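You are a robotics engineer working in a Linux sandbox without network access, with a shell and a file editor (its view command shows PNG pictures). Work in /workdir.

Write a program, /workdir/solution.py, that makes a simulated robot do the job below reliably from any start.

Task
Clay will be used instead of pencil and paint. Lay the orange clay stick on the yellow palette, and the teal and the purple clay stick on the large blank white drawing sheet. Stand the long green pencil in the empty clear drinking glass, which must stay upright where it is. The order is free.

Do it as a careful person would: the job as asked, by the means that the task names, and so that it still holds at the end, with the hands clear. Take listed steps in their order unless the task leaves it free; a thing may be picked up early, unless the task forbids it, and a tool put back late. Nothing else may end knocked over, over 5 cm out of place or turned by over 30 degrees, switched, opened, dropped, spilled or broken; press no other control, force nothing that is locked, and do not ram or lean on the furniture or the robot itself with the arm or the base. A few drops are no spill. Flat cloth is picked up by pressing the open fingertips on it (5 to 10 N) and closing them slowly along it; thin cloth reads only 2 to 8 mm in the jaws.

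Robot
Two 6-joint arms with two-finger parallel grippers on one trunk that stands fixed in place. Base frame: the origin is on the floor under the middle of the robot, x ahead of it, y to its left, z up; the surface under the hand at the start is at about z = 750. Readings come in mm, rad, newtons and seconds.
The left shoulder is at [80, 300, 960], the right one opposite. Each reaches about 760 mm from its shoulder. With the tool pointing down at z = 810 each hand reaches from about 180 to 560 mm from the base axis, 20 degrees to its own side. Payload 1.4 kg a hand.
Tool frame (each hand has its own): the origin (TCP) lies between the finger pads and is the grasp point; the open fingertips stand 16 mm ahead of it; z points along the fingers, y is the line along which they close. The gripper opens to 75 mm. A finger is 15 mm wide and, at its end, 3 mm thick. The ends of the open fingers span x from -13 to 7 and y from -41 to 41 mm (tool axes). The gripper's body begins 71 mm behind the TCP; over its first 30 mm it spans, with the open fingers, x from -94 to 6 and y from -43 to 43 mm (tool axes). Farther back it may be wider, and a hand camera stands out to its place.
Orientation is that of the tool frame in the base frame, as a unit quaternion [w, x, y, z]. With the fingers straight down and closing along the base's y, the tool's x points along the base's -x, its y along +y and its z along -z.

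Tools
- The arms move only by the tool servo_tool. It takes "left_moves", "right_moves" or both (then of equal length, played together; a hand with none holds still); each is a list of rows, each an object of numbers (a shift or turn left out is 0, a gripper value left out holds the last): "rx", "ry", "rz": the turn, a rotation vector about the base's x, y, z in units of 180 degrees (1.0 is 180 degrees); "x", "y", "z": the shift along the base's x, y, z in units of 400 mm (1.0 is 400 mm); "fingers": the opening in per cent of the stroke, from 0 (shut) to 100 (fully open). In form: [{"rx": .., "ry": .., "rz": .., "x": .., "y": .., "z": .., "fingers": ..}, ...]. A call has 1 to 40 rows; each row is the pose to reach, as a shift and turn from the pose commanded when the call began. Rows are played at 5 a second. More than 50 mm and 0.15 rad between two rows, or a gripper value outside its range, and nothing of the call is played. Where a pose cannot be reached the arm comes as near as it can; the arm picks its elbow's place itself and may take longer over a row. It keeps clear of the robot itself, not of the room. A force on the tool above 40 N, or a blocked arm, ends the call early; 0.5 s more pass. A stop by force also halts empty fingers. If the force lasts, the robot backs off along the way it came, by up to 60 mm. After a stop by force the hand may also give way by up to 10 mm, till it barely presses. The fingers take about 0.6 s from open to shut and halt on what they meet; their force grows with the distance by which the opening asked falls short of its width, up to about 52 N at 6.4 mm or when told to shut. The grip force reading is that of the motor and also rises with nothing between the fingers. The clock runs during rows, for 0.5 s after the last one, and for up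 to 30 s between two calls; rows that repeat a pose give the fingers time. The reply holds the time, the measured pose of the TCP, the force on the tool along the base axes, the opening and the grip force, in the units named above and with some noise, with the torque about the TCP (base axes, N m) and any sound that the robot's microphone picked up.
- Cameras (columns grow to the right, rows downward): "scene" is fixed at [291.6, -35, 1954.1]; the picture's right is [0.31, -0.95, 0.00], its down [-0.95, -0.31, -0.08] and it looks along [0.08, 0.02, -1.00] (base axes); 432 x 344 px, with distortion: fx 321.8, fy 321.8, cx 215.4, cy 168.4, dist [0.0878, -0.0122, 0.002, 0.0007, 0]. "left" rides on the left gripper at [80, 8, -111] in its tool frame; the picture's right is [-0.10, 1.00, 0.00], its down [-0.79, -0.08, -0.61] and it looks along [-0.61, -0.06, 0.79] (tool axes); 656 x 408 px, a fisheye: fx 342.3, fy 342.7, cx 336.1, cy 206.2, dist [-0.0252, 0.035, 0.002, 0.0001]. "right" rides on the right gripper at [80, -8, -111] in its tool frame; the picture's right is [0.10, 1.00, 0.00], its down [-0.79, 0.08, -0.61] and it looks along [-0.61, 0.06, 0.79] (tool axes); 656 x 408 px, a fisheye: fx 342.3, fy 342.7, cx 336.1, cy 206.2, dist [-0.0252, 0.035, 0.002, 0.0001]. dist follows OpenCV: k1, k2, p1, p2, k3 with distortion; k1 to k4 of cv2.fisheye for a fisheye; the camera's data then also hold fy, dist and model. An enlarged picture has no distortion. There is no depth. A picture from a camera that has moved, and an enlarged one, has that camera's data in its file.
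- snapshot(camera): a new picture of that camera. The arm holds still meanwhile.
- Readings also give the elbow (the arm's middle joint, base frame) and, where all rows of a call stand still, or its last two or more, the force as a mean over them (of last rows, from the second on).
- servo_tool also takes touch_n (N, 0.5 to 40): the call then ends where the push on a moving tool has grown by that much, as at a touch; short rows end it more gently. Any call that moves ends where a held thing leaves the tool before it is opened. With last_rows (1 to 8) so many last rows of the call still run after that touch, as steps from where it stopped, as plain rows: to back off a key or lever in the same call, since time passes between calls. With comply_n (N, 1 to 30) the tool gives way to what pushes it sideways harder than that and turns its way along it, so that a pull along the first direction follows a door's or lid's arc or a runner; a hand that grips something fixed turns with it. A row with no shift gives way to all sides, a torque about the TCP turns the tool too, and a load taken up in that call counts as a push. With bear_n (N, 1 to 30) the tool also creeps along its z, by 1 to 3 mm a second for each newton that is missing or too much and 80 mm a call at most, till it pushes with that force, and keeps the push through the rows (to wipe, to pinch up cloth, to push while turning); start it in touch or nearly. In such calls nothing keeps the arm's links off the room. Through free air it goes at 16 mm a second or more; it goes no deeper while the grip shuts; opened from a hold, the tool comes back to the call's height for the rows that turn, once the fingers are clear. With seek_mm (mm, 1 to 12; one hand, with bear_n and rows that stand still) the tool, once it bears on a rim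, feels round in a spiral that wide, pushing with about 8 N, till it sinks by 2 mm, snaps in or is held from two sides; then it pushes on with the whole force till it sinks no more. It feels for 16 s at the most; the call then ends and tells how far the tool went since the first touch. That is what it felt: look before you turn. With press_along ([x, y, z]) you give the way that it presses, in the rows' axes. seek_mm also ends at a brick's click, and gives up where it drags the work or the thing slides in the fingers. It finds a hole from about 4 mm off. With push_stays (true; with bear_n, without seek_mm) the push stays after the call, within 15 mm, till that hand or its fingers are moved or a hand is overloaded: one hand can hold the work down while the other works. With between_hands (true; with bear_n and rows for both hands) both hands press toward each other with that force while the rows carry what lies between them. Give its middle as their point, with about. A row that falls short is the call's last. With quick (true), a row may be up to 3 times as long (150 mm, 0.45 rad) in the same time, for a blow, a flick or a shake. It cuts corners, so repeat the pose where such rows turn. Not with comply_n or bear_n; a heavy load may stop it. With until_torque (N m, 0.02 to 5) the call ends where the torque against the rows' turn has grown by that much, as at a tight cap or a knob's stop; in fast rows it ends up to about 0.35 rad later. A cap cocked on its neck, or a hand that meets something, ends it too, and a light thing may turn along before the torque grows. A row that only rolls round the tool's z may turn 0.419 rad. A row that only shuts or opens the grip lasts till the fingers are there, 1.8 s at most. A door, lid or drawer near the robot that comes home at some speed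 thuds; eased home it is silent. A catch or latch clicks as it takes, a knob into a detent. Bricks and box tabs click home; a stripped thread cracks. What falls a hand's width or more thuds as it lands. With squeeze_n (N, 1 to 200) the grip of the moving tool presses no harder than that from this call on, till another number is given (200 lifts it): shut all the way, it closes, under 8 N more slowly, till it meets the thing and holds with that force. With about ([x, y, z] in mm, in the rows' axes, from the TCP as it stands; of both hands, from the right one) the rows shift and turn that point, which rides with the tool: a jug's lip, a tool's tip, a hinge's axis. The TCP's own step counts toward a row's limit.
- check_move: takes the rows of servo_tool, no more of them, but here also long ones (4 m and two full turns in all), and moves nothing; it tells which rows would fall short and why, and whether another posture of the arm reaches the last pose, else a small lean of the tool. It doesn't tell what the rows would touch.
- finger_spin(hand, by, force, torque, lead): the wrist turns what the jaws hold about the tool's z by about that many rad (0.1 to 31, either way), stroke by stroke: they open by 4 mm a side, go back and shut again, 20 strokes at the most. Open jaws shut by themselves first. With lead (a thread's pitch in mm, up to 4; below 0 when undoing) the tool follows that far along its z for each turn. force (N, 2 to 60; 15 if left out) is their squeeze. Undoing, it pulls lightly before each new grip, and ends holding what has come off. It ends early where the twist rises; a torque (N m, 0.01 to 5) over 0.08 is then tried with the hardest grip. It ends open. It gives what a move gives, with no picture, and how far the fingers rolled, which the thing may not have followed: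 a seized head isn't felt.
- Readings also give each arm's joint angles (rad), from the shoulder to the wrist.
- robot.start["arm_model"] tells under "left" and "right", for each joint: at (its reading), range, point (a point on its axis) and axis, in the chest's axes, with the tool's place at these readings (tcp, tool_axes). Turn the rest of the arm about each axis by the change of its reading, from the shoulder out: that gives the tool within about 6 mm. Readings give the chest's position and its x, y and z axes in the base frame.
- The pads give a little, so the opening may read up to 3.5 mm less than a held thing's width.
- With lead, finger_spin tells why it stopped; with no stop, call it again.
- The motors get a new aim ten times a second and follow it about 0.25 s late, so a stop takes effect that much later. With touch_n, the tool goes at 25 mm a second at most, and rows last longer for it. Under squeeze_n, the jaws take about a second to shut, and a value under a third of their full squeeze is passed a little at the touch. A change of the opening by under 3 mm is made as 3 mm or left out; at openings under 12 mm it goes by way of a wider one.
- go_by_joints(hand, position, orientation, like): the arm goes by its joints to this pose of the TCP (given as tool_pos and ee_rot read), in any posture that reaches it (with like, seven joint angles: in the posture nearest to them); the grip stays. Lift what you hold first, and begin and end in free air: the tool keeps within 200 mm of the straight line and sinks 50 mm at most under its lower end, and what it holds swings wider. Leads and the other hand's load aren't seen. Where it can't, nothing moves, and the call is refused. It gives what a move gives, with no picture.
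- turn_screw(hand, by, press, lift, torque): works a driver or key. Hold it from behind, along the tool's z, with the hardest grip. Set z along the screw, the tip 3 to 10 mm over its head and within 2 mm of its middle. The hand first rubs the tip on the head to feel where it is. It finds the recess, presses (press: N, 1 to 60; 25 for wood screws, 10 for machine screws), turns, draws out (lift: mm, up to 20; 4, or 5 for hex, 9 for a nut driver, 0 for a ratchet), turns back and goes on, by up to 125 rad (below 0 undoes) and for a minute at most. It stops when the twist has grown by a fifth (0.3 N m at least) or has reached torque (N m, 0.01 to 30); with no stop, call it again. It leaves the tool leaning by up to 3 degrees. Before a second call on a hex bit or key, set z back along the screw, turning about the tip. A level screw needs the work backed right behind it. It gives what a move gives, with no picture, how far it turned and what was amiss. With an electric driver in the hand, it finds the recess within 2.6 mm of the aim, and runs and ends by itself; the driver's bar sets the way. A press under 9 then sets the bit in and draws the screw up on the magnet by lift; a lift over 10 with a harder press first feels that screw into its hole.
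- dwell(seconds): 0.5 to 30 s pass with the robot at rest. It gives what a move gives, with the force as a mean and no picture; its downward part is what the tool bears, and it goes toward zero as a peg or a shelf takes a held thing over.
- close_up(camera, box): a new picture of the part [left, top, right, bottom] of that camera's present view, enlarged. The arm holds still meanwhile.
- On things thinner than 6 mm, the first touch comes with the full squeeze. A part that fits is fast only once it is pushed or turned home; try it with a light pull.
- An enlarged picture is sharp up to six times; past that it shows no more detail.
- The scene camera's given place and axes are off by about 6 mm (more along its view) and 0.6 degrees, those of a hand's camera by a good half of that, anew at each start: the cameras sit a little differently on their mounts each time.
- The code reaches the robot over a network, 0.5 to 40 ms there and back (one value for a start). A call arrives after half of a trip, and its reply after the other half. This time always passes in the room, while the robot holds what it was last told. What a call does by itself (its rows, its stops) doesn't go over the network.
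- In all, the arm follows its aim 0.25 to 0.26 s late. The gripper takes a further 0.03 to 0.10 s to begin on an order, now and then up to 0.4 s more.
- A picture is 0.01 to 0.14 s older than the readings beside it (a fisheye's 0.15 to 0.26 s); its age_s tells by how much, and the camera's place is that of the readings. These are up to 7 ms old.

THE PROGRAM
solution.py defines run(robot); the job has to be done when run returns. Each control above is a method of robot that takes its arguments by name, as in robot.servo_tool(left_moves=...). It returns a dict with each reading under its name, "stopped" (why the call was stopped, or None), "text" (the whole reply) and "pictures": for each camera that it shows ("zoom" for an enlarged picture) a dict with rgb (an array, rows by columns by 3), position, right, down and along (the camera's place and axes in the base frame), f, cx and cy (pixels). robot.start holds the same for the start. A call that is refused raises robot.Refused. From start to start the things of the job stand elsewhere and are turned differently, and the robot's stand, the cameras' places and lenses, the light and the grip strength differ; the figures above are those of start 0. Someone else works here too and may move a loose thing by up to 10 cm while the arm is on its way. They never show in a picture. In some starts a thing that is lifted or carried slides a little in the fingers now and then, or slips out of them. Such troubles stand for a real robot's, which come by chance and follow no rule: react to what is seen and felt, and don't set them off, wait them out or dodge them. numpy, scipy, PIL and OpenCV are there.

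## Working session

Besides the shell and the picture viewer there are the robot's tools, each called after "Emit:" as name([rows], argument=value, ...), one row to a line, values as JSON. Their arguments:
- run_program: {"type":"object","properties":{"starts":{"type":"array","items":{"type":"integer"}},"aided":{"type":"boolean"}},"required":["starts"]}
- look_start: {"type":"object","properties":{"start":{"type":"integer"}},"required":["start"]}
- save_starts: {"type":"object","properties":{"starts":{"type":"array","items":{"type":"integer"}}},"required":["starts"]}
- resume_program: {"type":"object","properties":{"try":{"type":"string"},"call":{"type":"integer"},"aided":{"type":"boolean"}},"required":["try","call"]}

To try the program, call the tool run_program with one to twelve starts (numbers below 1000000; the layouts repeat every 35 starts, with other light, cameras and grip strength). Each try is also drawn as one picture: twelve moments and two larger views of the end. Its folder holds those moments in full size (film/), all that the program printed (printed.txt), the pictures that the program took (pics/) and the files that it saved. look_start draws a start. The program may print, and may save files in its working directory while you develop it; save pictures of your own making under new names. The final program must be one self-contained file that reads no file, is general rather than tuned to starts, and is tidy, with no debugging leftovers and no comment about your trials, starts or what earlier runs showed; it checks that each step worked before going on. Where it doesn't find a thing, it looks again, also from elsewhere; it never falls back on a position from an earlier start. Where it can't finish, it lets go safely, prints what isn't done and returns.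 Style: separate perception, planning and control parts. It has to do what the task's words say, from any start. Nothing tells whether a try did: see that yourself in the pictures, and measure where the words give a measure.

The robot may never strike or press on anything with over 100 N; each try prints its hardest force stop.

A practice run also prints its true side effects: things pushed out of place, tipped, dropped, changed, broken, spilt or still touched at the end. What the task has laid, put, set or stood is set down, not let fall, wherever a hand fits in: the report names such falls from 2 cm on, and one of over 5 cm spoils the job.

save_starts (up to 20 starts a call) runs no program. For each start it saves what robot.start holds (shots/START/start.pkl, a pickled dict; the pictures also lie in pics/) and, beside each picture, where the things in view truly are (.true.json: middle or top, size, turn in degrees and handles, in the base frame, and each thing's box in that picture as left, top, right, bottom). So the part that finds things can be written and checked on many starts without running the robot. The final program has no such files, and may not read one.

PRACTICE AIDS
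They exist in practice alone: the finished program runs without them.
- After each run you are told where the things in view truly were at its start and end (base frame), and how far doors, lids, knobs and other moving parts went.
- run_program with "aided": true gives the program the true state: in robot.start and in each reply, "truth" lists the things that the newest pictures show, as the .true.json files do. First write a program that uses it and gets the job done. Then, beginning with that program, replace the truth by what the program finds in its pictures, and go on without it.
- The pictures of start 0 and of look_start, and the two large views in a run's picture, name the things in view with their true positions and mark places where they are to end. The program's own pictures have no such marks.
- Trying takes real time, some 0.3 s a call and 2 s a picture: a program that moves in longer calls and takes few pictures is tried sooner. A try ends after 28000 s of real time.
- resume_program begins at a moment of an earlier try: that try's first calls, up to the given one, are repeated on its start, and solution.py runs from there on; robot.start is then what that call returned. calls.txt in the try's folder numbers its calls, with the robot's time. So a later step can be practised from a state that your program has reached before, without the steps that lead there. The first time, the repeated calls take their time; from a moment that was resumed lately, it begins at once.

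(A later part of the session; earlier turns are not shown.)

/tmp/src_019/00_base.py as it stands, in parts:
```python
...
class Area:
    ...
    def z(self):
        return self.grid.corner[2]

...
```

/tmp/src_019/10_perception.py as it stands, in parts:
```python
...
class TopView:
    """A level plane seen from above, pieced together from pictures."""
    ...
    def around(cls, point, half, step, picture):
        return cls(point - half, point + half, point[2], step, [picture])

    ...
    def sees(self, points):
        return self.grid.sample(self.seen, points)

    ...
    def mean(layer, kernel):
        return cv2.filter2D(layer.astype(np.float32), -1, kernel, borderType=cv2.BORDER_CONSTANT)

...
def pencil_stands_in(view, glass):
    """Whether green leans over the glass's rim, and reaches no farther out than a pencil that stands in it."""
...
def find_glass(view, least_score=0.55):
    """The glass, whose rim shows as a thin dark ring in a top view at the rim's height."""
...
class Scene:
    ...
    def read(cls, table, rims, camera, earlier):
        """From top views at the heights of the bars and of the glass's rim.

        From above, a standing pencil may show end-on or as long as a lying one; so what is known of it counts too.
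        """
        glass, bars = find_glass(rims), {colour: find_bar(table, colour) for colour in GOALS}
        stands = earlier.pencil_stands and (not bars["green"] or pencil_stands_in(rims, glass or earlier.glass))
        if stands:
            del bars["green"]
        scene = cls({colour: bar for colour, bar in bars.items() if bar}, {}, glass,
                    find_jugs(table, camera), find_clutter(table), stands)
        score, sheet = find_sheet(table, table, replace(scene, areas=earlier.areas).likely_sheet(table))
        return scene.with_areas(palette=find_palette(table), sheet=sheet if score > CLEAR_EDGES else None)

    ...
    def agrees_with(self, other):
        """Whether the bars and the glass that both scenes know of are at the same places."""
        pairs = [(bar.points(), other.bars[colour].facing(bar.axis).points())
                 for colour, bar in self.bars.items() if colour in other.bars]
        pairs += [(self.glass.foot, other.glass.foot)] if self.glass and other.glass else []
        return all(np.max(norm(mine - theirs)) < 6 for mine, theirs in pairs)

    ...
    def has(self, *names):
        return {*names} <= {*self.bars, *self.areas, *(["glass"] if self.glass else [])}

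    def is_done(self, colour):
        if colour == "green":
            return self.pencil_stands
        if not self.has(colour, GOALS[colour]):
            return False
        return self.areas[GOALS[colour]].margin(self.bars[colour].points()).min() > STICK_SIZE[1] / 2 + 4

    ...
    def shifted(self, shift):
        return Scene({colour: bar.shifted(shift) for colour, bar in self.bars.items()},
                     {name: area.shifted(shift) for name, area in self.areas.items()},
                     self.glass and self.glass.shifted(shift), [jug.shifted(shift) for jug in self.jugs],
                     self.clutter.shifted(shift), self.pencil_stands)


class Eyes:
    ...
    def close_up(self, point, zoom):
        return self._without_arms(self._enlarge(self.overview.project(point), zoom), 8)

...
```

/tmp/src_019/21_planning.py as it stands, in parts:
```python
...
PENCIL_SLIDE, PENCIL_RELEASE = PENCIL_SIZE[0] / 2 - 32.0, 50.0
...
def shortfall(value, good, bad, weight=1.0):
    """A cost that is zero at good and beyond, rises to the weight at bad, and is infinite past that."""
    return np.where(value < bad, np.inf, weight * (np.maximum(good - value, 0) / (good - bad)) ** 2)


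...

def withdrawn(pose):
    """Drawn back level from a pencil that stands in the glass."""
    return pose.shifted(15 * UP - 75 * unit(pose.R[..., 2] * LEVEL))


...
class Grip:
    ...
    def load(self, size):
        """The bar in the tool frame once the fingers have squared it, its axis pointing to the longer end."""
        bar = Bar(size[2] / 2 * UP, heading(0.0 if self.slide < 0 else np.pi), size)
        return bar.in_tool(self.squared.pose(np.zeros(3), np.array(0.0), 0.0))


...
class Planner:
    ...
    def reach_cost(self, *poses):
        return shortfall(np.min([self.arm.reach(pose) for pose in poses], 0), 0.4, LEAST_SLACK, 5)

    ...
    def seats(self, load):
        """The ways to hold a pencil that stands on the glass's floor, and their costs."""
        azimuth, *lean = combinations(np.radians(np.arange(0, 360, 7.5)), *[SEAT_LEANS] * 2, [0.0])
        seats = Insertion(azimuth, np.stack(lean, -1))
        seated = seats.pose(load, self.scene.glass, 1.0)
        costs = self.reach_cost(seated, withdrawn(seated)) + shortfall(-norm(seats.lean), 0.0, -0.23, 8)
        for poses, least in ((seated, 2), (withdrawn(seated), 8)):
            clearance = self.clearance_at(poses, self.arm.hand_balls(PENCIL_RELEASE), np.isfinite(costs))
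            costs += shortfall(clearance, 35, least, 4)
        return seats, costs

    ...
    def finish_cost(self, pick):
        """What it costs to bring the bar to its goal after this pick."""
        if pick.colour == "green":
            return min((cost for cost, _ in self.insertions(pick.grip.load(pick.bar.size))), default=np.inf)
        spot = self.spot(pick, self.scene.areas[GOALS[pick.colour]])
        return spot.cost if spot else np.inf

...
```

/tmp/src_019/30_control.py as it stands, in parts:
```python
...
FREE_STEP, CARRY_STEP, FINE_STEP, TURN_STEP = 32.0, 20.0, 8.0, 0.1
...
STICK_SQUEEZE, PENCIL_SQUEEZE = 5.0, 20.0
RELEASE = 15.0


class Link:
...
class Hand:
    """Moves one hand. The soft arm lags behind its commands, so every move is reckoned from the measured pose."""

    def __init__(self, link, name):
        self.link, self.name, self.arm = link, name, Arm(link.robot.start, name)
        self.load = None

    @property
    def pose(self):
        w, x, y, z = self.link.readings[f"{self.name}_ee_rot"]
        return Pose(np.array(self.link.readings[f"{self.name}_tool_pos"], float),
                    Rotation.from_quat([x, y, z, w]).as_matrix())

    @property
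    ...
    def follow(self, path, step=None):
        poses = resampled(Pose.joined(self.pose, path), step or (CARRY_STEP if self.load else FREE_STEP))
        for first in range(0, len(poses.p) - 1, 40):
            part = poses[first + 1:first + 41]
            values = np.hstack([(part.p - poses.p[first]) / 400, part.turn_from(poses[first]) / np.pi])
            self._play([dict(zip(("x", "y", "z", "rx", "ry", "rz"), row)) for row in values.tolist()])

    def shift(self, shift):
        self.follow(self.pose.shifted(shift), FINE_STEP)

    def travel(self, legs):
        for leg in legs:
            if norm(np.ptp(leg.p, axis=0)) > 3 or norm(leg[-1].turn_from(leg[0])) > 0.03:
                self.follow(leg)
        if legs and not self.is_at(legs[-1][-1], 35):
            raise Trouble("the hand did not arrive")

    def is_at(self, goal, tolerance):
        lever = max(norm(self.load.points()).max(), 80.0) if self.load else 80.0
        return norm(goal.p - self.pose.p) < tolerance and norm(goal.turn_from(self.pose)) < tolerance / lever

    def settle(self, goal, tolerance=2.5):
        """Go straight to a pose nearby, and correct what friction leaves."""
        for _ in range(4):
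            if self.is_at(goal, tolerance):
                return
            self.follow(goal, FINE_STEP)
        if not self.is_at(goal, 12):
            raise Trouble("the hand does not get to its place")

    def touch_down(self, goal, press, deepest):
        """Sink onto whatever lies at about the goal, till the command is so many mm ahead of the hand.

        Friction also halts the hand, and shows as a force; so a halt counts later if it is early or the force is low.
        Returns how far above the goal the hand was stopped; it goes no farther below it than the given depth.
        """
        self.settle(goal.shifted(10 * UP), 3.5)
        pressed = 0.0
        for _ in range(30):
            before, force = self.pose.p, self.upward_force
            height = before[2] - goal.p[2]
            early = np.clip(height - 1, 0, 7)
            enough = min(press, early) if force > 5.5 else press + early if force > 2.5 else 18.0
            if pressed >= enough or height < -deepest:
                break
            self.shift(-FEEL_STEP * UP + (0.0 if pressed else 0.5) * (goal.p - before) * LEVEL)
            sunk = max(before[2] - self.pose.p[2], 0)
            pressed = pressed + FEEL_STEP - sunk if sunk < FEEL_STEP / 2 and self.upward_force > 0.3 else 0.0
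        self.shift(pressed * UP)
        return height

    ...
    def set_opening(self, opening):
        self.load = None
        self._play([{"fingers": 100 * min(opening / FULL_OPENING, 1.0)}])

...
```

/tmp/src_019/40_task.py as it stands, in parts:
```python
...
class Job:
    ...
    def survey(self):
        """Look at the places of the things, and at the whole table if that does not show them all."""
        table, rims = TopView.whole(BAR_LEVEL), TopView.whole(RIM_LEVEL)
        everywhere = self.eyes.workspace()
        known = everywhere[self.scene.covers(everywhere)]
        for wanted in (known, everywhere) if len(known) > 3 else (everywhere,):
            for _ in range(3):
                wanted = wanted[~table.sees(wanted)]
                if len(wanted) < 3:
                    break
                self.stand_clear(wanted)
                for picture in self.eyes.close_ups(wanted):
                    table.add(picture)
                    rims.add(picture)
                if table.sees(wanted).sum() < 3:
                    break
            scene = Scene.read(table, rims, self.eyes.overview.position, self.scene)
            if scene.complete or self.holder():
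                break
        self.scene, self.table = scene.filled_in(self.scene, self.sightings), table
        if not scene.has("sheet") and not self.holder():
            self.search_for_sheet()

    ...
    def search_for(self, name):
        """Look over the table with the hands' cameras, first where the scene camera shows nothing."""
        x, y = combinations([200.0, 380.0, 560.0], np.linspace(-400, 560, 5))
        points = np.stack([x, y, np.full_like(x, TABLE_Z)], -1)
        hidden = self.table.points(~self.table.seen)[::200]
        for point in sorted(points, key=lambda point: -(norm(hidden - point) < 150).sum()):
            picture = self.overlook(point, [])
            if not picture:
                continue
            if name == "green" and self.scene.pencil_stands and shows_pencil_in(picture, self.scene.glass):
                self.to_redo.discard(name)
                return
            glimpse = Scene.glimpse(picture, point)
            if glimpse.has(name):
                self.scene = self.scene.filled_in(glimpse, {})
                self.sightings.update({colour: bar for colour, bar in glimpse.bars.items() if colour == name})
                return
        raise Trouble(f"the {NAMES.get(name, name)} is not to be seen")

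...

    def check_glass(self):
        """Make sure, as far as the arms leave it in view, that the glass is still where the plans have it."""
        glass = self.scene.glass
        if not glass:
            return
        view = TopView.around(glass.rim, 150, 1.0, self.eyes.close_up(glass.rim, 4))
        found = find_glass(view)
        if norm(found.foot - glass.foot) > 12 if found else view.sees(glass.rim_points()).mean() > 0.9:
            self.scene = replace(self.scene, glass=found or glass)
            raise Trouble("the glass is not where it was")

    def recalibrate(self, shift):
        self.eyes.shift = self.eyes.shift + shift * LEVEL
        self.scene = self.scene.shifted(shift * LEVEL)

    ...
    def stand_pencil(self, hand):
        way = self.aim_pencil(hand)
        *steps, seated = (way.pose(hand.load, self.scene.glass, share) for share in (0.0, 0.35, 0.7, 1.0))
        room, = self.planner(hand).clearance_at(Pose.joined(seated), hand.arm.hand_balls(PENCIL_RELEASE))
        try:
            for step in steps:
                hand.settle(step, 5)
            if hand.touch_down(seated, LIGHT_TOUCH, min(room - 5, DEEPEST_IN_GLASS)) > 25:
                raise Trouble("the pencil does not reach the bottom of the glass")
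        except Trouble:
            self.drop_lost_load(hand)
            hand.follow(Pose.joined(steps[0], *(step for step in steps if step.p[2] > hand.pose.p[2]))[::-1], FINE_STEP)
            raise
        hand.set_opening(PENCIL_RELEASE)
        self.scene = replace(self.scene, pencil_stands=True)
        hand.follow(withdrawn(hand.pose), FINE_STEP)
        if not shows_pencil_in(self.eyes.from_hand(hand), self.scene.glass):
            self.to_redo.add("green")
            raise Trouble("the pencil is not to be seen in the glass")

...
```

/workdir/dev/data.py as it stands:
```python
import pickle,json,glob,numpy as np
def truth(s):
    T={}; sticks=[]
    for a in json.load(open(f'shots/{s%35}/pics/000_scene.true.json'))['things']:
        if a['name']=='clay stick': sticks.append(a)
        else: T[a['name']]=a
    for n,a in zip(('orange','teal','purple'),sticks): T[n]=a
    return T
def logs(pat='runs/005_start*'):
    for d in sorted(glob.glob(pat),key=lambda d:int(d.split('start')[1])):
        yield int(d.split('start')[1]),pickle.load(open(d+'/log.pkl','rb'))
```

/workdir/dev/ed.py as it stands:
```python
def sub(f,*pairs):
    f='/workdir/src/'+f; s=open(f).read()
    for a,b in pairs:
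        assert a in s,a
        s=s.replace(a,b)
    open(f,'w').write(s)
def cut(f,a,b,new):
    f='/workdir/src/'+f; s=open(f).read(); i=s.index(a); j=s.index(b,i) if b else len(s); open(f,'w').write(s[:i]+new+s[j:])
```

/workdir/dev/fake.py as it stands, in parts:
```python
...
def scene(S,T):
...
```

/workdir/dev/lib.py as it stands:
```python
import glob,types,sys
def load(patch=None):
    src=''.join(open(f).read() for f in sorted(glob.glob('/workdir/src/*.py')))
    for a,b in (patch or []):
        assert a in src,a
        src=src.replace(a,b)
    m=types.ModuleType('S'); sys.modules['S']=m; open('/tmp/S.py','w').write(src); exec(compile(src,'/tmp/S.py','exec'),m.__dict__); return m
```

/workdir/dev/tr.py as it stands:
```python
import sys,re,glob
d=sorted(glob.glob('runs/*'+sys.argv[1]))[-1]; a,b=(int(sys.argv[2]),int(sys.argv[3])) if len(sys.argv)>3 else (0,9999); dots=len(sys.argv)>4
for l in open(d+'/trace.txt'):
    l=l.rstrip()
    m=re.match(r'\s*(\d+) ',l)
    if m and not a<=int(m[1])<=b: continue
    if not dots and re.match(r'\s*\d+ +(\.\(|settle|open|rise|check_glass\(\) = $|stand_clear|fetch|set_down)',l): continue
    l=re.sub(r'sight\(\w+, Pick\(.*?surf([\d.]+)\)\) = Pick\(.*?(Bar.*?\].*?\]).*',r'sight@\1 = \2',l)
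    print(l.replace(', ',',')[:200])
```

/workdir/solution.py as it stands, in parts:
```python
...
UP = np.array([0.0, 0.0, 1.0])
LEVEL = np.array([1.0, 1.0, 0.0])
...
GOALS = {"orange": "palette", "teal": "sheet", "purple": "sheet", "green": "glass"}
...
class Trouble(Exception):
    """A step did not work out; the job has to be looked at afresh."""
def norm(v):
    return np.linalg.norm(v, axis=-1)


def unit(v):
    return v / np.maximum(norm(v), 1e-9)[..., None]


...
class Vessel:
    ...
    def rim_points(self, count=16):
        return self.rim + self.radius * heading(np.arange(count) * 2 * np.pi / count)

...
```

```bash
cd /workdir && python dev/tr.py 020_start86568 184 250 d | grep -vE "stand_clear|check_glass" | sed 's/path->//' | cut -c1-175 | sed -n '/choose/,$p' | grep -vE "^ *(19[0-9]|20[0-9]|21[0-9]) +(\.|settle)" | head -60
```

```text
191 choose() = Pick(green,left,cost44.5,c61,Bar[549.8,-64.5,755.0][-0.91,-0.42,-0.0],s62 p-24 r7 y0 m13 surf750.0)
191 fetch(Pick(green,left,cost44.5,c61,Bar[549.8,-64.5,755.0][-0.91,-0.42,-0.0],s62 p-24 r7 y0 m13 surf750.0))
191  open(54.0) =  gap 54.1
192  travel(left,P[462.8,-94.8,845.2]tilt25)
193   = 0
193  sight@750.0 = Bar[535.0,-85.8,753.4][-0.91,-0.41,0.0]
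194  survey()
203   =  gr[550.0,-65.0] or[330.0,-319.0] te[447.0,116.0] pu[493.0,186.0] pa[337.0,-352.0] sh[449.0,126.0] V[655.0,-101.2] V[614.1,-384.3] stands=False
203  recalibrate([-9.9,-13.3,-0.0]) =
203  travel(left,P[452.8,-107.7,845.2]tilt25)
204   = 0
204  sight@750.0 = Bar[534.5,-86.0,753.3][-0.91,-0.4,0.0]
206  open(34.0) =  gap 33.2
209  sight@749.8 = Bar[534.9,-78.2,753.3][-0.91,-0.42,0.0]
210  touch_down(P[476.9,-103.4,769.6]tilt25,4.5,25.0)
218   = 3.2
218  sight@753.0 = Bar[534.4,-76.3,755.9][-0.91,-0.42,0.0]
219  recalibrate([-5.4,1.3,0.9]) =
220  grip(Bar[51.1,0.0,40.7][0.91,0.0,0.41]) =  gap 7.0 F 16.9
222  settle(P[478.2,-102.2,812.4]tilt26,7)
222   .(P[478.2,-102.2,812.4]tilt26,8.0) =  err[-4.0,5.5,-27.6] at z784.8 F[1.2,0.0,-2.0] gap 7.0
223   .(P[478.2,-102.2,812.4]tilt26,8.0) =  err[0.0,-1.4,2.3] at z814.7 F[-2.0,2.5,-1.3] gap 7.0
224 stand_pencil(left)
224  aim_pencil(left)
225   travel(left,P[625.5,-51.9,1073.5]tilt77,P[603.3,-58.0,1072.0]tilt85,P[626.7,-60.4,1076.9]tilt76,P[599.3,-52.6,1068.7]tilt85)
225    .(P[625.5,-51.9,1073.5]tilt77) =  err[1.9,0.3,15.0] at z1088.5 F[-11.8,7.3,-3.8] gap 7.0
226    = 0
226   settle(P[625.5,-51.9,1058.5]tilt77,4)
226    .(P[625.5,-51.9,1058.5]tilt77,8.0) =  err[1.2,-2.3,-4.0] at z1054.5 F[8.2,-4.1,2.1] gap 7.0
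227    .(P[625.5,-51.9,1058.5]tilt77,8.0) =  err[1.3,-1.0,-8.7] at z1049.8 F[6.3,-3.2,0.9] gap 7.0
228    .(P[625.5,-51.9,1058.5]tilt77,8.0) =  err[0.6,-0.5,-3.8] at z1054.7 F[12.0,-6.3,1.3] gap 7.0
229   measure(left)
230    find_end(Bar[640.0,-81.6,997.9][-0.0,-0.34,-0.94]) = [622.7,-120.9,927.9]
230    =  Bar[51.9,-8.6,37.2][0.93,-0.14,0.35] low [621.1,-126.2,916.6] V[639.3,-114.4]
230   settle(P[625.0,-53.5,1057.6]tilt79,4)
230    .(P[625.0,-53.5,1057.6]tilt79,8.0) =  err[0.7,1.2,2.1] at z1059.7 F[7.5,-4.3,0.8] gap 7.0
231   measure(left)
232    find_end(Bar[639.6,-81.6,1004.1][-0.01,-0.35,-0.94]) = [639.2,-106.4,934.2]
232    =  Bar[52.0,-8.2,37.0][0.93,-0.13,0.35] low [639.0,-112.9,916.0] V[638.9,-114.0]
232   = Ins(az240 lean[0. 0.] swing0 tilt[-20.   0.])
232  settle(P[624.6,-53.1,1057.5]tilt80,5) =
232  settle(P[624.6,-73.0,1009.6]tilt76,5)
232   .(P[624.6,-73.0,1009.6]tilt76,8.0) =  err[-4.1,2.1,14.1] at z1023.7 F[-4.7,4.7,0.1] gap 7.0
233   .(P[624.6,-73.0,1009.6]tilt76,8.0) =  err[0.6,-0.1,2.0] at z1011.6 F[-9.9,6.7,-0.7] gap 7.0
234  settle(P[624.6,-92.8,959.5]tilt73,5)
234   .(P[624.6,-92.8,959.5]tilt73,8.0) =  err[0.5,-0.3,-0.8] at z958.7 F[-3.2,3.8,0.2] gap 7.0
235  touch_down(P[624.6,-105.8,914.7]tilt70,2.0,11.9)
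235   settle(P[624.6,-105.8,924.7]tilt70,3.5)
235    .(P[624.6,-105.8,924.7]tilt70,8.0) =  err[2.6,-1.6,10.1] at z934.8 F[-7.8,6.9,1.4] gap 7.0
236    .(P[624.6,-105.8,924.7]tilt70,8.0) =  err[2.2,-2.1,9.9] at z934.6 F[0.4,-0.1,3.8] gap 7.0
237    .(P[624.6,-105.8,924.7]tilt70,8.0) =  err[3.0,-1.9,8.7] at z933.4 F[-10.4,8.8,1.6] gap 7.0
238    .(P[624.6,-105.8,924.7]tilt70,8.0) =  err[2.0,-3.6,8.9] at z933.6 F[-0.3,0.8,4.1] gap 7.0
239   .(P[625.6,-107.6,930.6]tilt71,8.0) =  err[2.5,-2.1,2.7] at z933.3 F[4.4,-2.2,4.4] gap 7.0
240   .(P[628.1,-109.7,930.3]tilt72,8.0) =  err[0.4,-0.1,2.7] at z933.0 F[2.8,-3.3,4.8] gap 7.0
241   .(P[628.5,-109.8,930.0]tilt72,8.0) =  err[-0.5,-0.9,2.3] at z932.3 F[3.1,-1.7,6.3] gap 7.0
242   .(P[628.0,-110.7,940.0]tilt73,8.0) =  err[0.3,0.7,-7.1] at z932.9 F[-2.7,3.7,2.1] gap 7.0
243   = 17.6
243  open(50.0) =  gap 49.6
244  .(P[554.0,-69.9,931.5]tilt68,8.0) =  err[-5.2,6.9,-40.3] at z891.2 F[5.4,-3.9,-1.0] gap 49.8
246  !! the pencil is not to be seen in the glass
```

```bash
cd /workdir && cat > dev/t_wd.py <<'E'
import re,glob,sys,numpy as np
rows=[]
for d in sorted(glob.glob('runs/'+sys.argv[1]+'*')):
    try: L=open(d+'/trace.txt').read().split('\n')
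    except: continue
    for i,l in enumerate(L):
        if 'open(50.0)' in l and re.search(r' = -?[\d.]+$',L[i-1]):
            h=float(L[i-1].split('=')[-1]); z0=float(re.search(r'at z([\d.]+)',L[i-2])[1]); out=[]
            for k in range(i+1,len(L)):
                m=re.search(r'\.\(P\[(.*?)\].*err\[(.*?)\] at z([\d.]+)',L[k])
                if m: out.append((eval(m[1])[2],float(m[3])))
                elif 'settle' not in L[k]: break
            rows.append(f"{d[5:].replace('start','')} h{h:.0f} z{z0:.0f} "+' '.join(f'{a-z0:+.0f}>{b-z0:+.0f}' for a,b in out))
for i in range(0,len(rows),3): print(''.join(r.ljust(50) for r in rows[i:i+3]))
E
python dev/t_wd.py '0[12][03-8]'
```

```text
013_112 h-8 z912 +9>+9                            013_118 h14 z930 +2>-20                           013_125 h-12 z914 +12>+1                          
013_131 h-22 z900 +14>+10                         013_136 h-15 z907 +15>+13                         013_137 h-10 z905 +14>+4                          
013_141 h-7 z915 +15>+15                          013_79 h-7 z906 +9>-4                             014_112 h-10 z907 +16>+8                          
014_143 h-11 z901 +15>-0                          014_145 h-10 z912 +13>+9                          014_148 h-5 z919 +14>+12                          
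014_149 h-8 z907 +14>-3                           014_150 h-11 z909 +10>+12                         014_151 h-8 z911 +14>+10                          
014_152 h-9 z909 +11>+12                          014_155 h-0 z917 +11>-7                           014_157 h-8 z912 +16>+10                          
015_158 h-3 z912 +12>+6                           015_161 h11 z929 +10>+5                           015_164 h-13 z897 +14>+8                          
015_165 h1 z914 +15>-3                            015_57 h-14 z910 +14>+11                          016_101 h-14 z906 +14>+13                         
016_167 h-11 z909 +11>+9                          016_174 h-4 z915 +15>+11                          017_167 h-5 z912 +14>+9                           
017_168 h-15 z895 +14>-1                          018_175 h-11 z910 +12>+9                          018_176 h-2 z920 +14>+15                          
018_178 h-15 z897 +15>+1                          018_179 h-16 z910 +14>+15                         018_180 h-7 z908 +14>+13                          
018_181 h-12 z907 +13>+11                         018_183 h-10 z910 +15>+16                         018_204 h-16 z907 +14>+13                         
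018_205 h4 z914 +15>+13                           018_208 h2 z917 +13>-3                            020_86568 h18 z933 -1>-42                         
```

```bash
cd /workdir && python - <<'E'
import sys; sys.path.insert(0,'dev')
from ed import *
sub('30_control.py',
('''    """Moves one hand. The soft arm lags behind its commands, so every move is reckoned from the measured pose."""
''','''    """Moves one hand. The soft arm lags behind its commands, so every move is reckoned from the measured pose.

    The overdrive is how far the command has gone on downward while the hand stood; freed, the hand would sink by that.
    """
'''),
('''        self.load = None

    @property
    def pose''','''        self.load = None
        self.overdrive = 0.0

    @property
    def pose'''),
('''for row in values.tolist()])
''','''for row in values.tolist()])
        risen = self.pose.p[2] - poses.p[0, 2]
        self.overdrive = max(max(self.overdrive - 2 * abs(risen), 0.0) + self.pose.p[2] - poses.p[-1, 2], 0.0)
'''),
('''    def travel(self, legs):''','''    def ease_off(self):
        self.shift(self.overdrive * UP)

    def travel(self, legs):'''),
('''    def settle(self, goal, tolerance=2.5):
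        """Go straight to a pose nearby, and correct what friction leaves."""
        for _ in range(4):
            if self.is_at(goal, tolerance):
                return
            self.follow(goal, FINE_STEP)
        if not self.is_at(goal, 12):
''','''    def settle(self, goal, tolerance, limit=12.0):
        """Go straight to a pose nearby, and correct what friction leaves; a miss by over the limit is trouble."""
        for _ in range(4):
            if self.is_at(goal, tolerance) or (self.overdrive > MOST_OVERDRIVE and goal.p[2] < self.pose.p[2]):
                break
            self.follow(goal, FINE_STEP)
        if not self.is_at(goal, limit):
            self.ease_off()
'''),
('''        self.settle(goal.shifted(10 * UP), 3.5)
''','''        self.settle(goal.shifted(10 * UP), 3.5, limit=18.0)
'''),
('''        self.shift(pressed * UP)
''','''        self.ease_off()
'''),
('''RELEASE = 15.0
''','''RELEASE = 15.0
MOST_OVERDRIVE = 30.0
'''))
sub('21_planning.py',
('''def withdrawn(pose):
    """Drawn back level from a pencil that stands in the glass."""
    return pose.shifted(15 * UP - 75 * unit(pose.R[..., 2] * LEVEL))
''','''def withdrawal(pose):
    """The poses by which the hand leaves a pencil that stands in the glass: up from the rim, and then back."""
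    return pose.shifted(25 * UP), pose.shifted(35 * UP - 75 * unit(pose.R[..., 2] * LEVEL))
'''),
('''        costs = self.reach_cost(seated, withdrawn(seated)) + shortfall(-norm(seats.lean), 0.0, -0.23, 8)
        for poses, least in ((seated, 2), (withdrawn(seated), 8)):''','''        raised, drawn_back = withdrawal(seated)
        costs = self.reach_cost(seated, raised, drawn_back) + shortfall(-norm(seats.lean), 0.0, -0.23, 8)
        for poses, least in ((seated, 2), (drawn_back, 8)):'''),
('''        """What it costs to bring the bar to its goal after this pick."""
''','''        """What it costs to bring the bar to its goal after this pick."""
        if not self.scene.has(GOALS[pick.colour]):
            return np.inf
'''))
sub('10_perception.py',
('''        stands = earlier.pencil_stands and (not bars["green"] or pencil_stands_in(rims, glass or earlier.glass))
''','''        known = glass or earlier.glass
        stands = earlier.pencil_stands and (not bars["green"] or bool(known) and pencil_stands_in(rims, known))
'''),
('''        """Whether the bars and the glass that both scenes know of are at the same places."""''',
 '''        """Whether the glass, and the bars that both scenes know of, are at the same places."""'''),
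('''        return all(np.max(norm(mine - theirs)) < 6 for mine, theirs in pairs)''',
 '''        return self.has("glass") == other.has("glass") and all(np.max(norm(a - b)) < 6 for a, b in pairs)'''),
('''            return self.pencil_stands
        if not''','''            return self.pencil_stands and self.has("glass")
        if not'''))
sub('40_task.py',
('''        self.scene, self.table = scene.filled_in''','''        if self.scene.glass and not scene.glass:
            self.scene = replace(self.scene, glass=self.look_at_glass())
        self.scene, self.table = scene.filled_in'''),
('''if name == "green" and self.scene.pencil_stands and''','''if name == "green" and self.scene.is_done(name) and'''),
('''        hand.set_opening(PENCIL_RELEASE)
        self.scene = replace(self.scene, pencil_stands=True)
        hand.follow(withdrawn(hand.pose), FINE_STEP)
''','''        raised, drawn_back = withdrawal(hand.pose)
        hand.set_opening(PENCIL_RELEASE)
        self.scene = replace(self.scene, pencil_stands=True)
        hand.settle(raised, 7)
        hand.follow(drawn_back, FINE_STEP)
'''))
cut('40_task.py','    def check_glass(self):','    def recalibrate','''    def look_at_glass(self):
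        """The glass near its known place: as before if the arms hide it, and None if it no longer stands there."""
        glass = self.scene.glass
        view = TopView.around(glass.rim, 150, 1.0, self.eyes.close_up(glass.rim, 4))
        return find_glass(view) or (None if view.sees(glass.rim_points()).mean() > 0.9 else glass)

    def check_glass(self):
        """Make sure that the glass is still where the plans have it."""
        glass = self.scene.glass
        found = glass and self.look_at_glass()
        if glass and (not found or norm(found.foot - glass.foot) > 12):
            self.scene = replace(self.scene, glass=found or glass)
            raise Trouble("the glass is not where it was")

''')
E
dev/build.sh; awk 'length>120{print FILENAME": "FNR}' src/*.py; grep -n "withdrawn\|settle(" solution.py | cut -c1-120; cat > dev/t_od.py <<'E'
import re,glob,sys,numpy as np,pickle
free=[];td=[]
for d in sorted(glob.glob('runs/'+sys.argv[1]+'*')):
    L=pickle.load(open(d+'/log.pkl','rb')); T=open(d+'/trace.txt').read().split('\n'); od={'left':0,'right':0}; ods={}; z={'left':885,'right':885}; asked={}
    for i,(n,k,c) in enumerate(L):
        if n!='servo_tool': continue
        h='left' if 'left_moves' in k else 'right'; r=k[h+'_moves'][-1]; zn=c[h+'_tool_pos'][2]; ods[i]=od[h]
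        if 'z' in r: g=zn-z[h]; asked[i]=r['z']*400; od[h]=max(max(od[h]-2*abs(g),0)+g-asked[i],0)
        for a in z: z[a]=c[a+'_tool_pos'][2]
    inside=False
    for j,l in enumerate(T):
        m=re.match(r'\s*(\d+) +(.*)',l)
        if not m: continue
        i=int(m[1])
        if m[2].startswith('touch_down'): inside=True
        elif inside and re.match(r'= -?[\d.]+$',m[2]): inside=False; td.append((ods[i-1]-asked[i-1],d[5:],i,m[2]))
        elif not inside and m[2].startswith('.(') and 'settle' in T[j-1]+T[j-2]+T[j-3] and asked.get(i,0)<0: free.append((ods[i],d[5:],i))
print('free',len(free),np.round(np.percentile([f[0] for f in free],[50,90,99,100]),1),[(round(a),b,c) for a,b,c in sorted(free)[-4:]])
print('extra unwinding',len(td),np.round(np.percentile([f[0] for f in td],[0,25,50,75,90,97,100]),1),[(round(a),b,c,e) for a,b,c,e in sorted(td)[-8:]])
E
python dev/t_od.py '0[12][04-8]_start[18][0-9]*[0-9]'
```

```text
1853 solution.py
1408:    def settle(self, goal, tolerance, limit=12.0):
1424:        self.settle(goal.shifted(10 * UP), 3.5, limit=18.0)
1440:        self.settle(self.pose.shifted(CARRY_HEIGHT * UP), 7)
1664:            hand.settle(hover(pick.pose, LOW_HOVER), 4)
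1734:            hand.settle(way.pose(hand.load, self.scene.glass, 0.0), 4)
1746:                hand.settle(step, 5)
1756:        hand.settle(raised, 7)
free 353 [ 3.3  8.7 21.6 25.3] [(23, '014_start149', 179), (23, '016_start168', 629), (24, '014_start149', 173), (25, '014_start155', 194)]
extra unwinding 321 [-2.9 -0.6 -0.2  0.   0.6  1.1 31.7] [(1, '014_start151', 143, '= -4.2'), (1, '014_start143', 139, '= -4.4'), (1, '018_start181', 159, '= -4.5'), (1, '014_start143', 200, '= -10.9'), (1, '014_start155', 104, '= -3.3'), (2, '014_start112', 101, '= -2.9'), (2, '016_start167', 554, '= 0.8'), (32, '020_start86568', 243, '= 17.6')]
```

```bash
cd /workdir && cat dev/build.sh && wc -l src/*.py solution.py && cat dev/t_pen.py
```

```text
#!/bin/sh
cd /workdir; cat src/*.py > solution.py; [ "$1" = dev ] && cat dev/hook.py >> solution.py; python -c "import solution" && wc -l solution.py; rm -rf __pycache__
   210 src/00_base.py
   589 src/10_perception.py
   123 src/20_arm.py
   377 src/21_planning.py
   169 src/30_control.py
   385 src/40_task.py
  1853 solution.py
  3706 total
import sys,time; sys.path.insert(0,'dev')
import lib,fake,numpy as np
from data import truth
from multiprocessing import Pool
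S=lib.load()
def one(s):
    st,A,cam=fake.setup(S,s); o=[]; t0=time.time()
    for sh in ((0,0,0),(22,0,0),(15,20,0),(15,-20,0)):
        sc=fake.scene(S,truth(s)).shifted(np.array(sh,float)); sc=S.replace(sc,bars={'green':sc.bars['green']}); P=fake.planners(S,A,cam,sc); best=None
        for h in S.HANDS: best=P[h].best_pick('green',lambda p:0,best.cost if best else np.inf) or best
        if best:
            g=best.grip; f=[P[best.hand].finish_cost(S.replace(best,grip=S.replace(g,slide=g.slide+d))) for d in (-6,6)]
            o.append(f"{best.hand[0]} {best.cost:4.1f} c{best.clearance:2.0f} p{np.degrees(g.pitch):.0f} r{np.degrees(g.roll):.0f} s{g.slide:.0f} f{max(f):.0f}".ljust(32))
        else: o.append('NONE'.ljust(32))
    return f'{s:2} '+''.join(o)+f'{(time.time()-t0)/4:.1f}'
if __name__=='__main__': print('\n'.join(Pool(2).map(one,eval(sys.argv[1]))))
```

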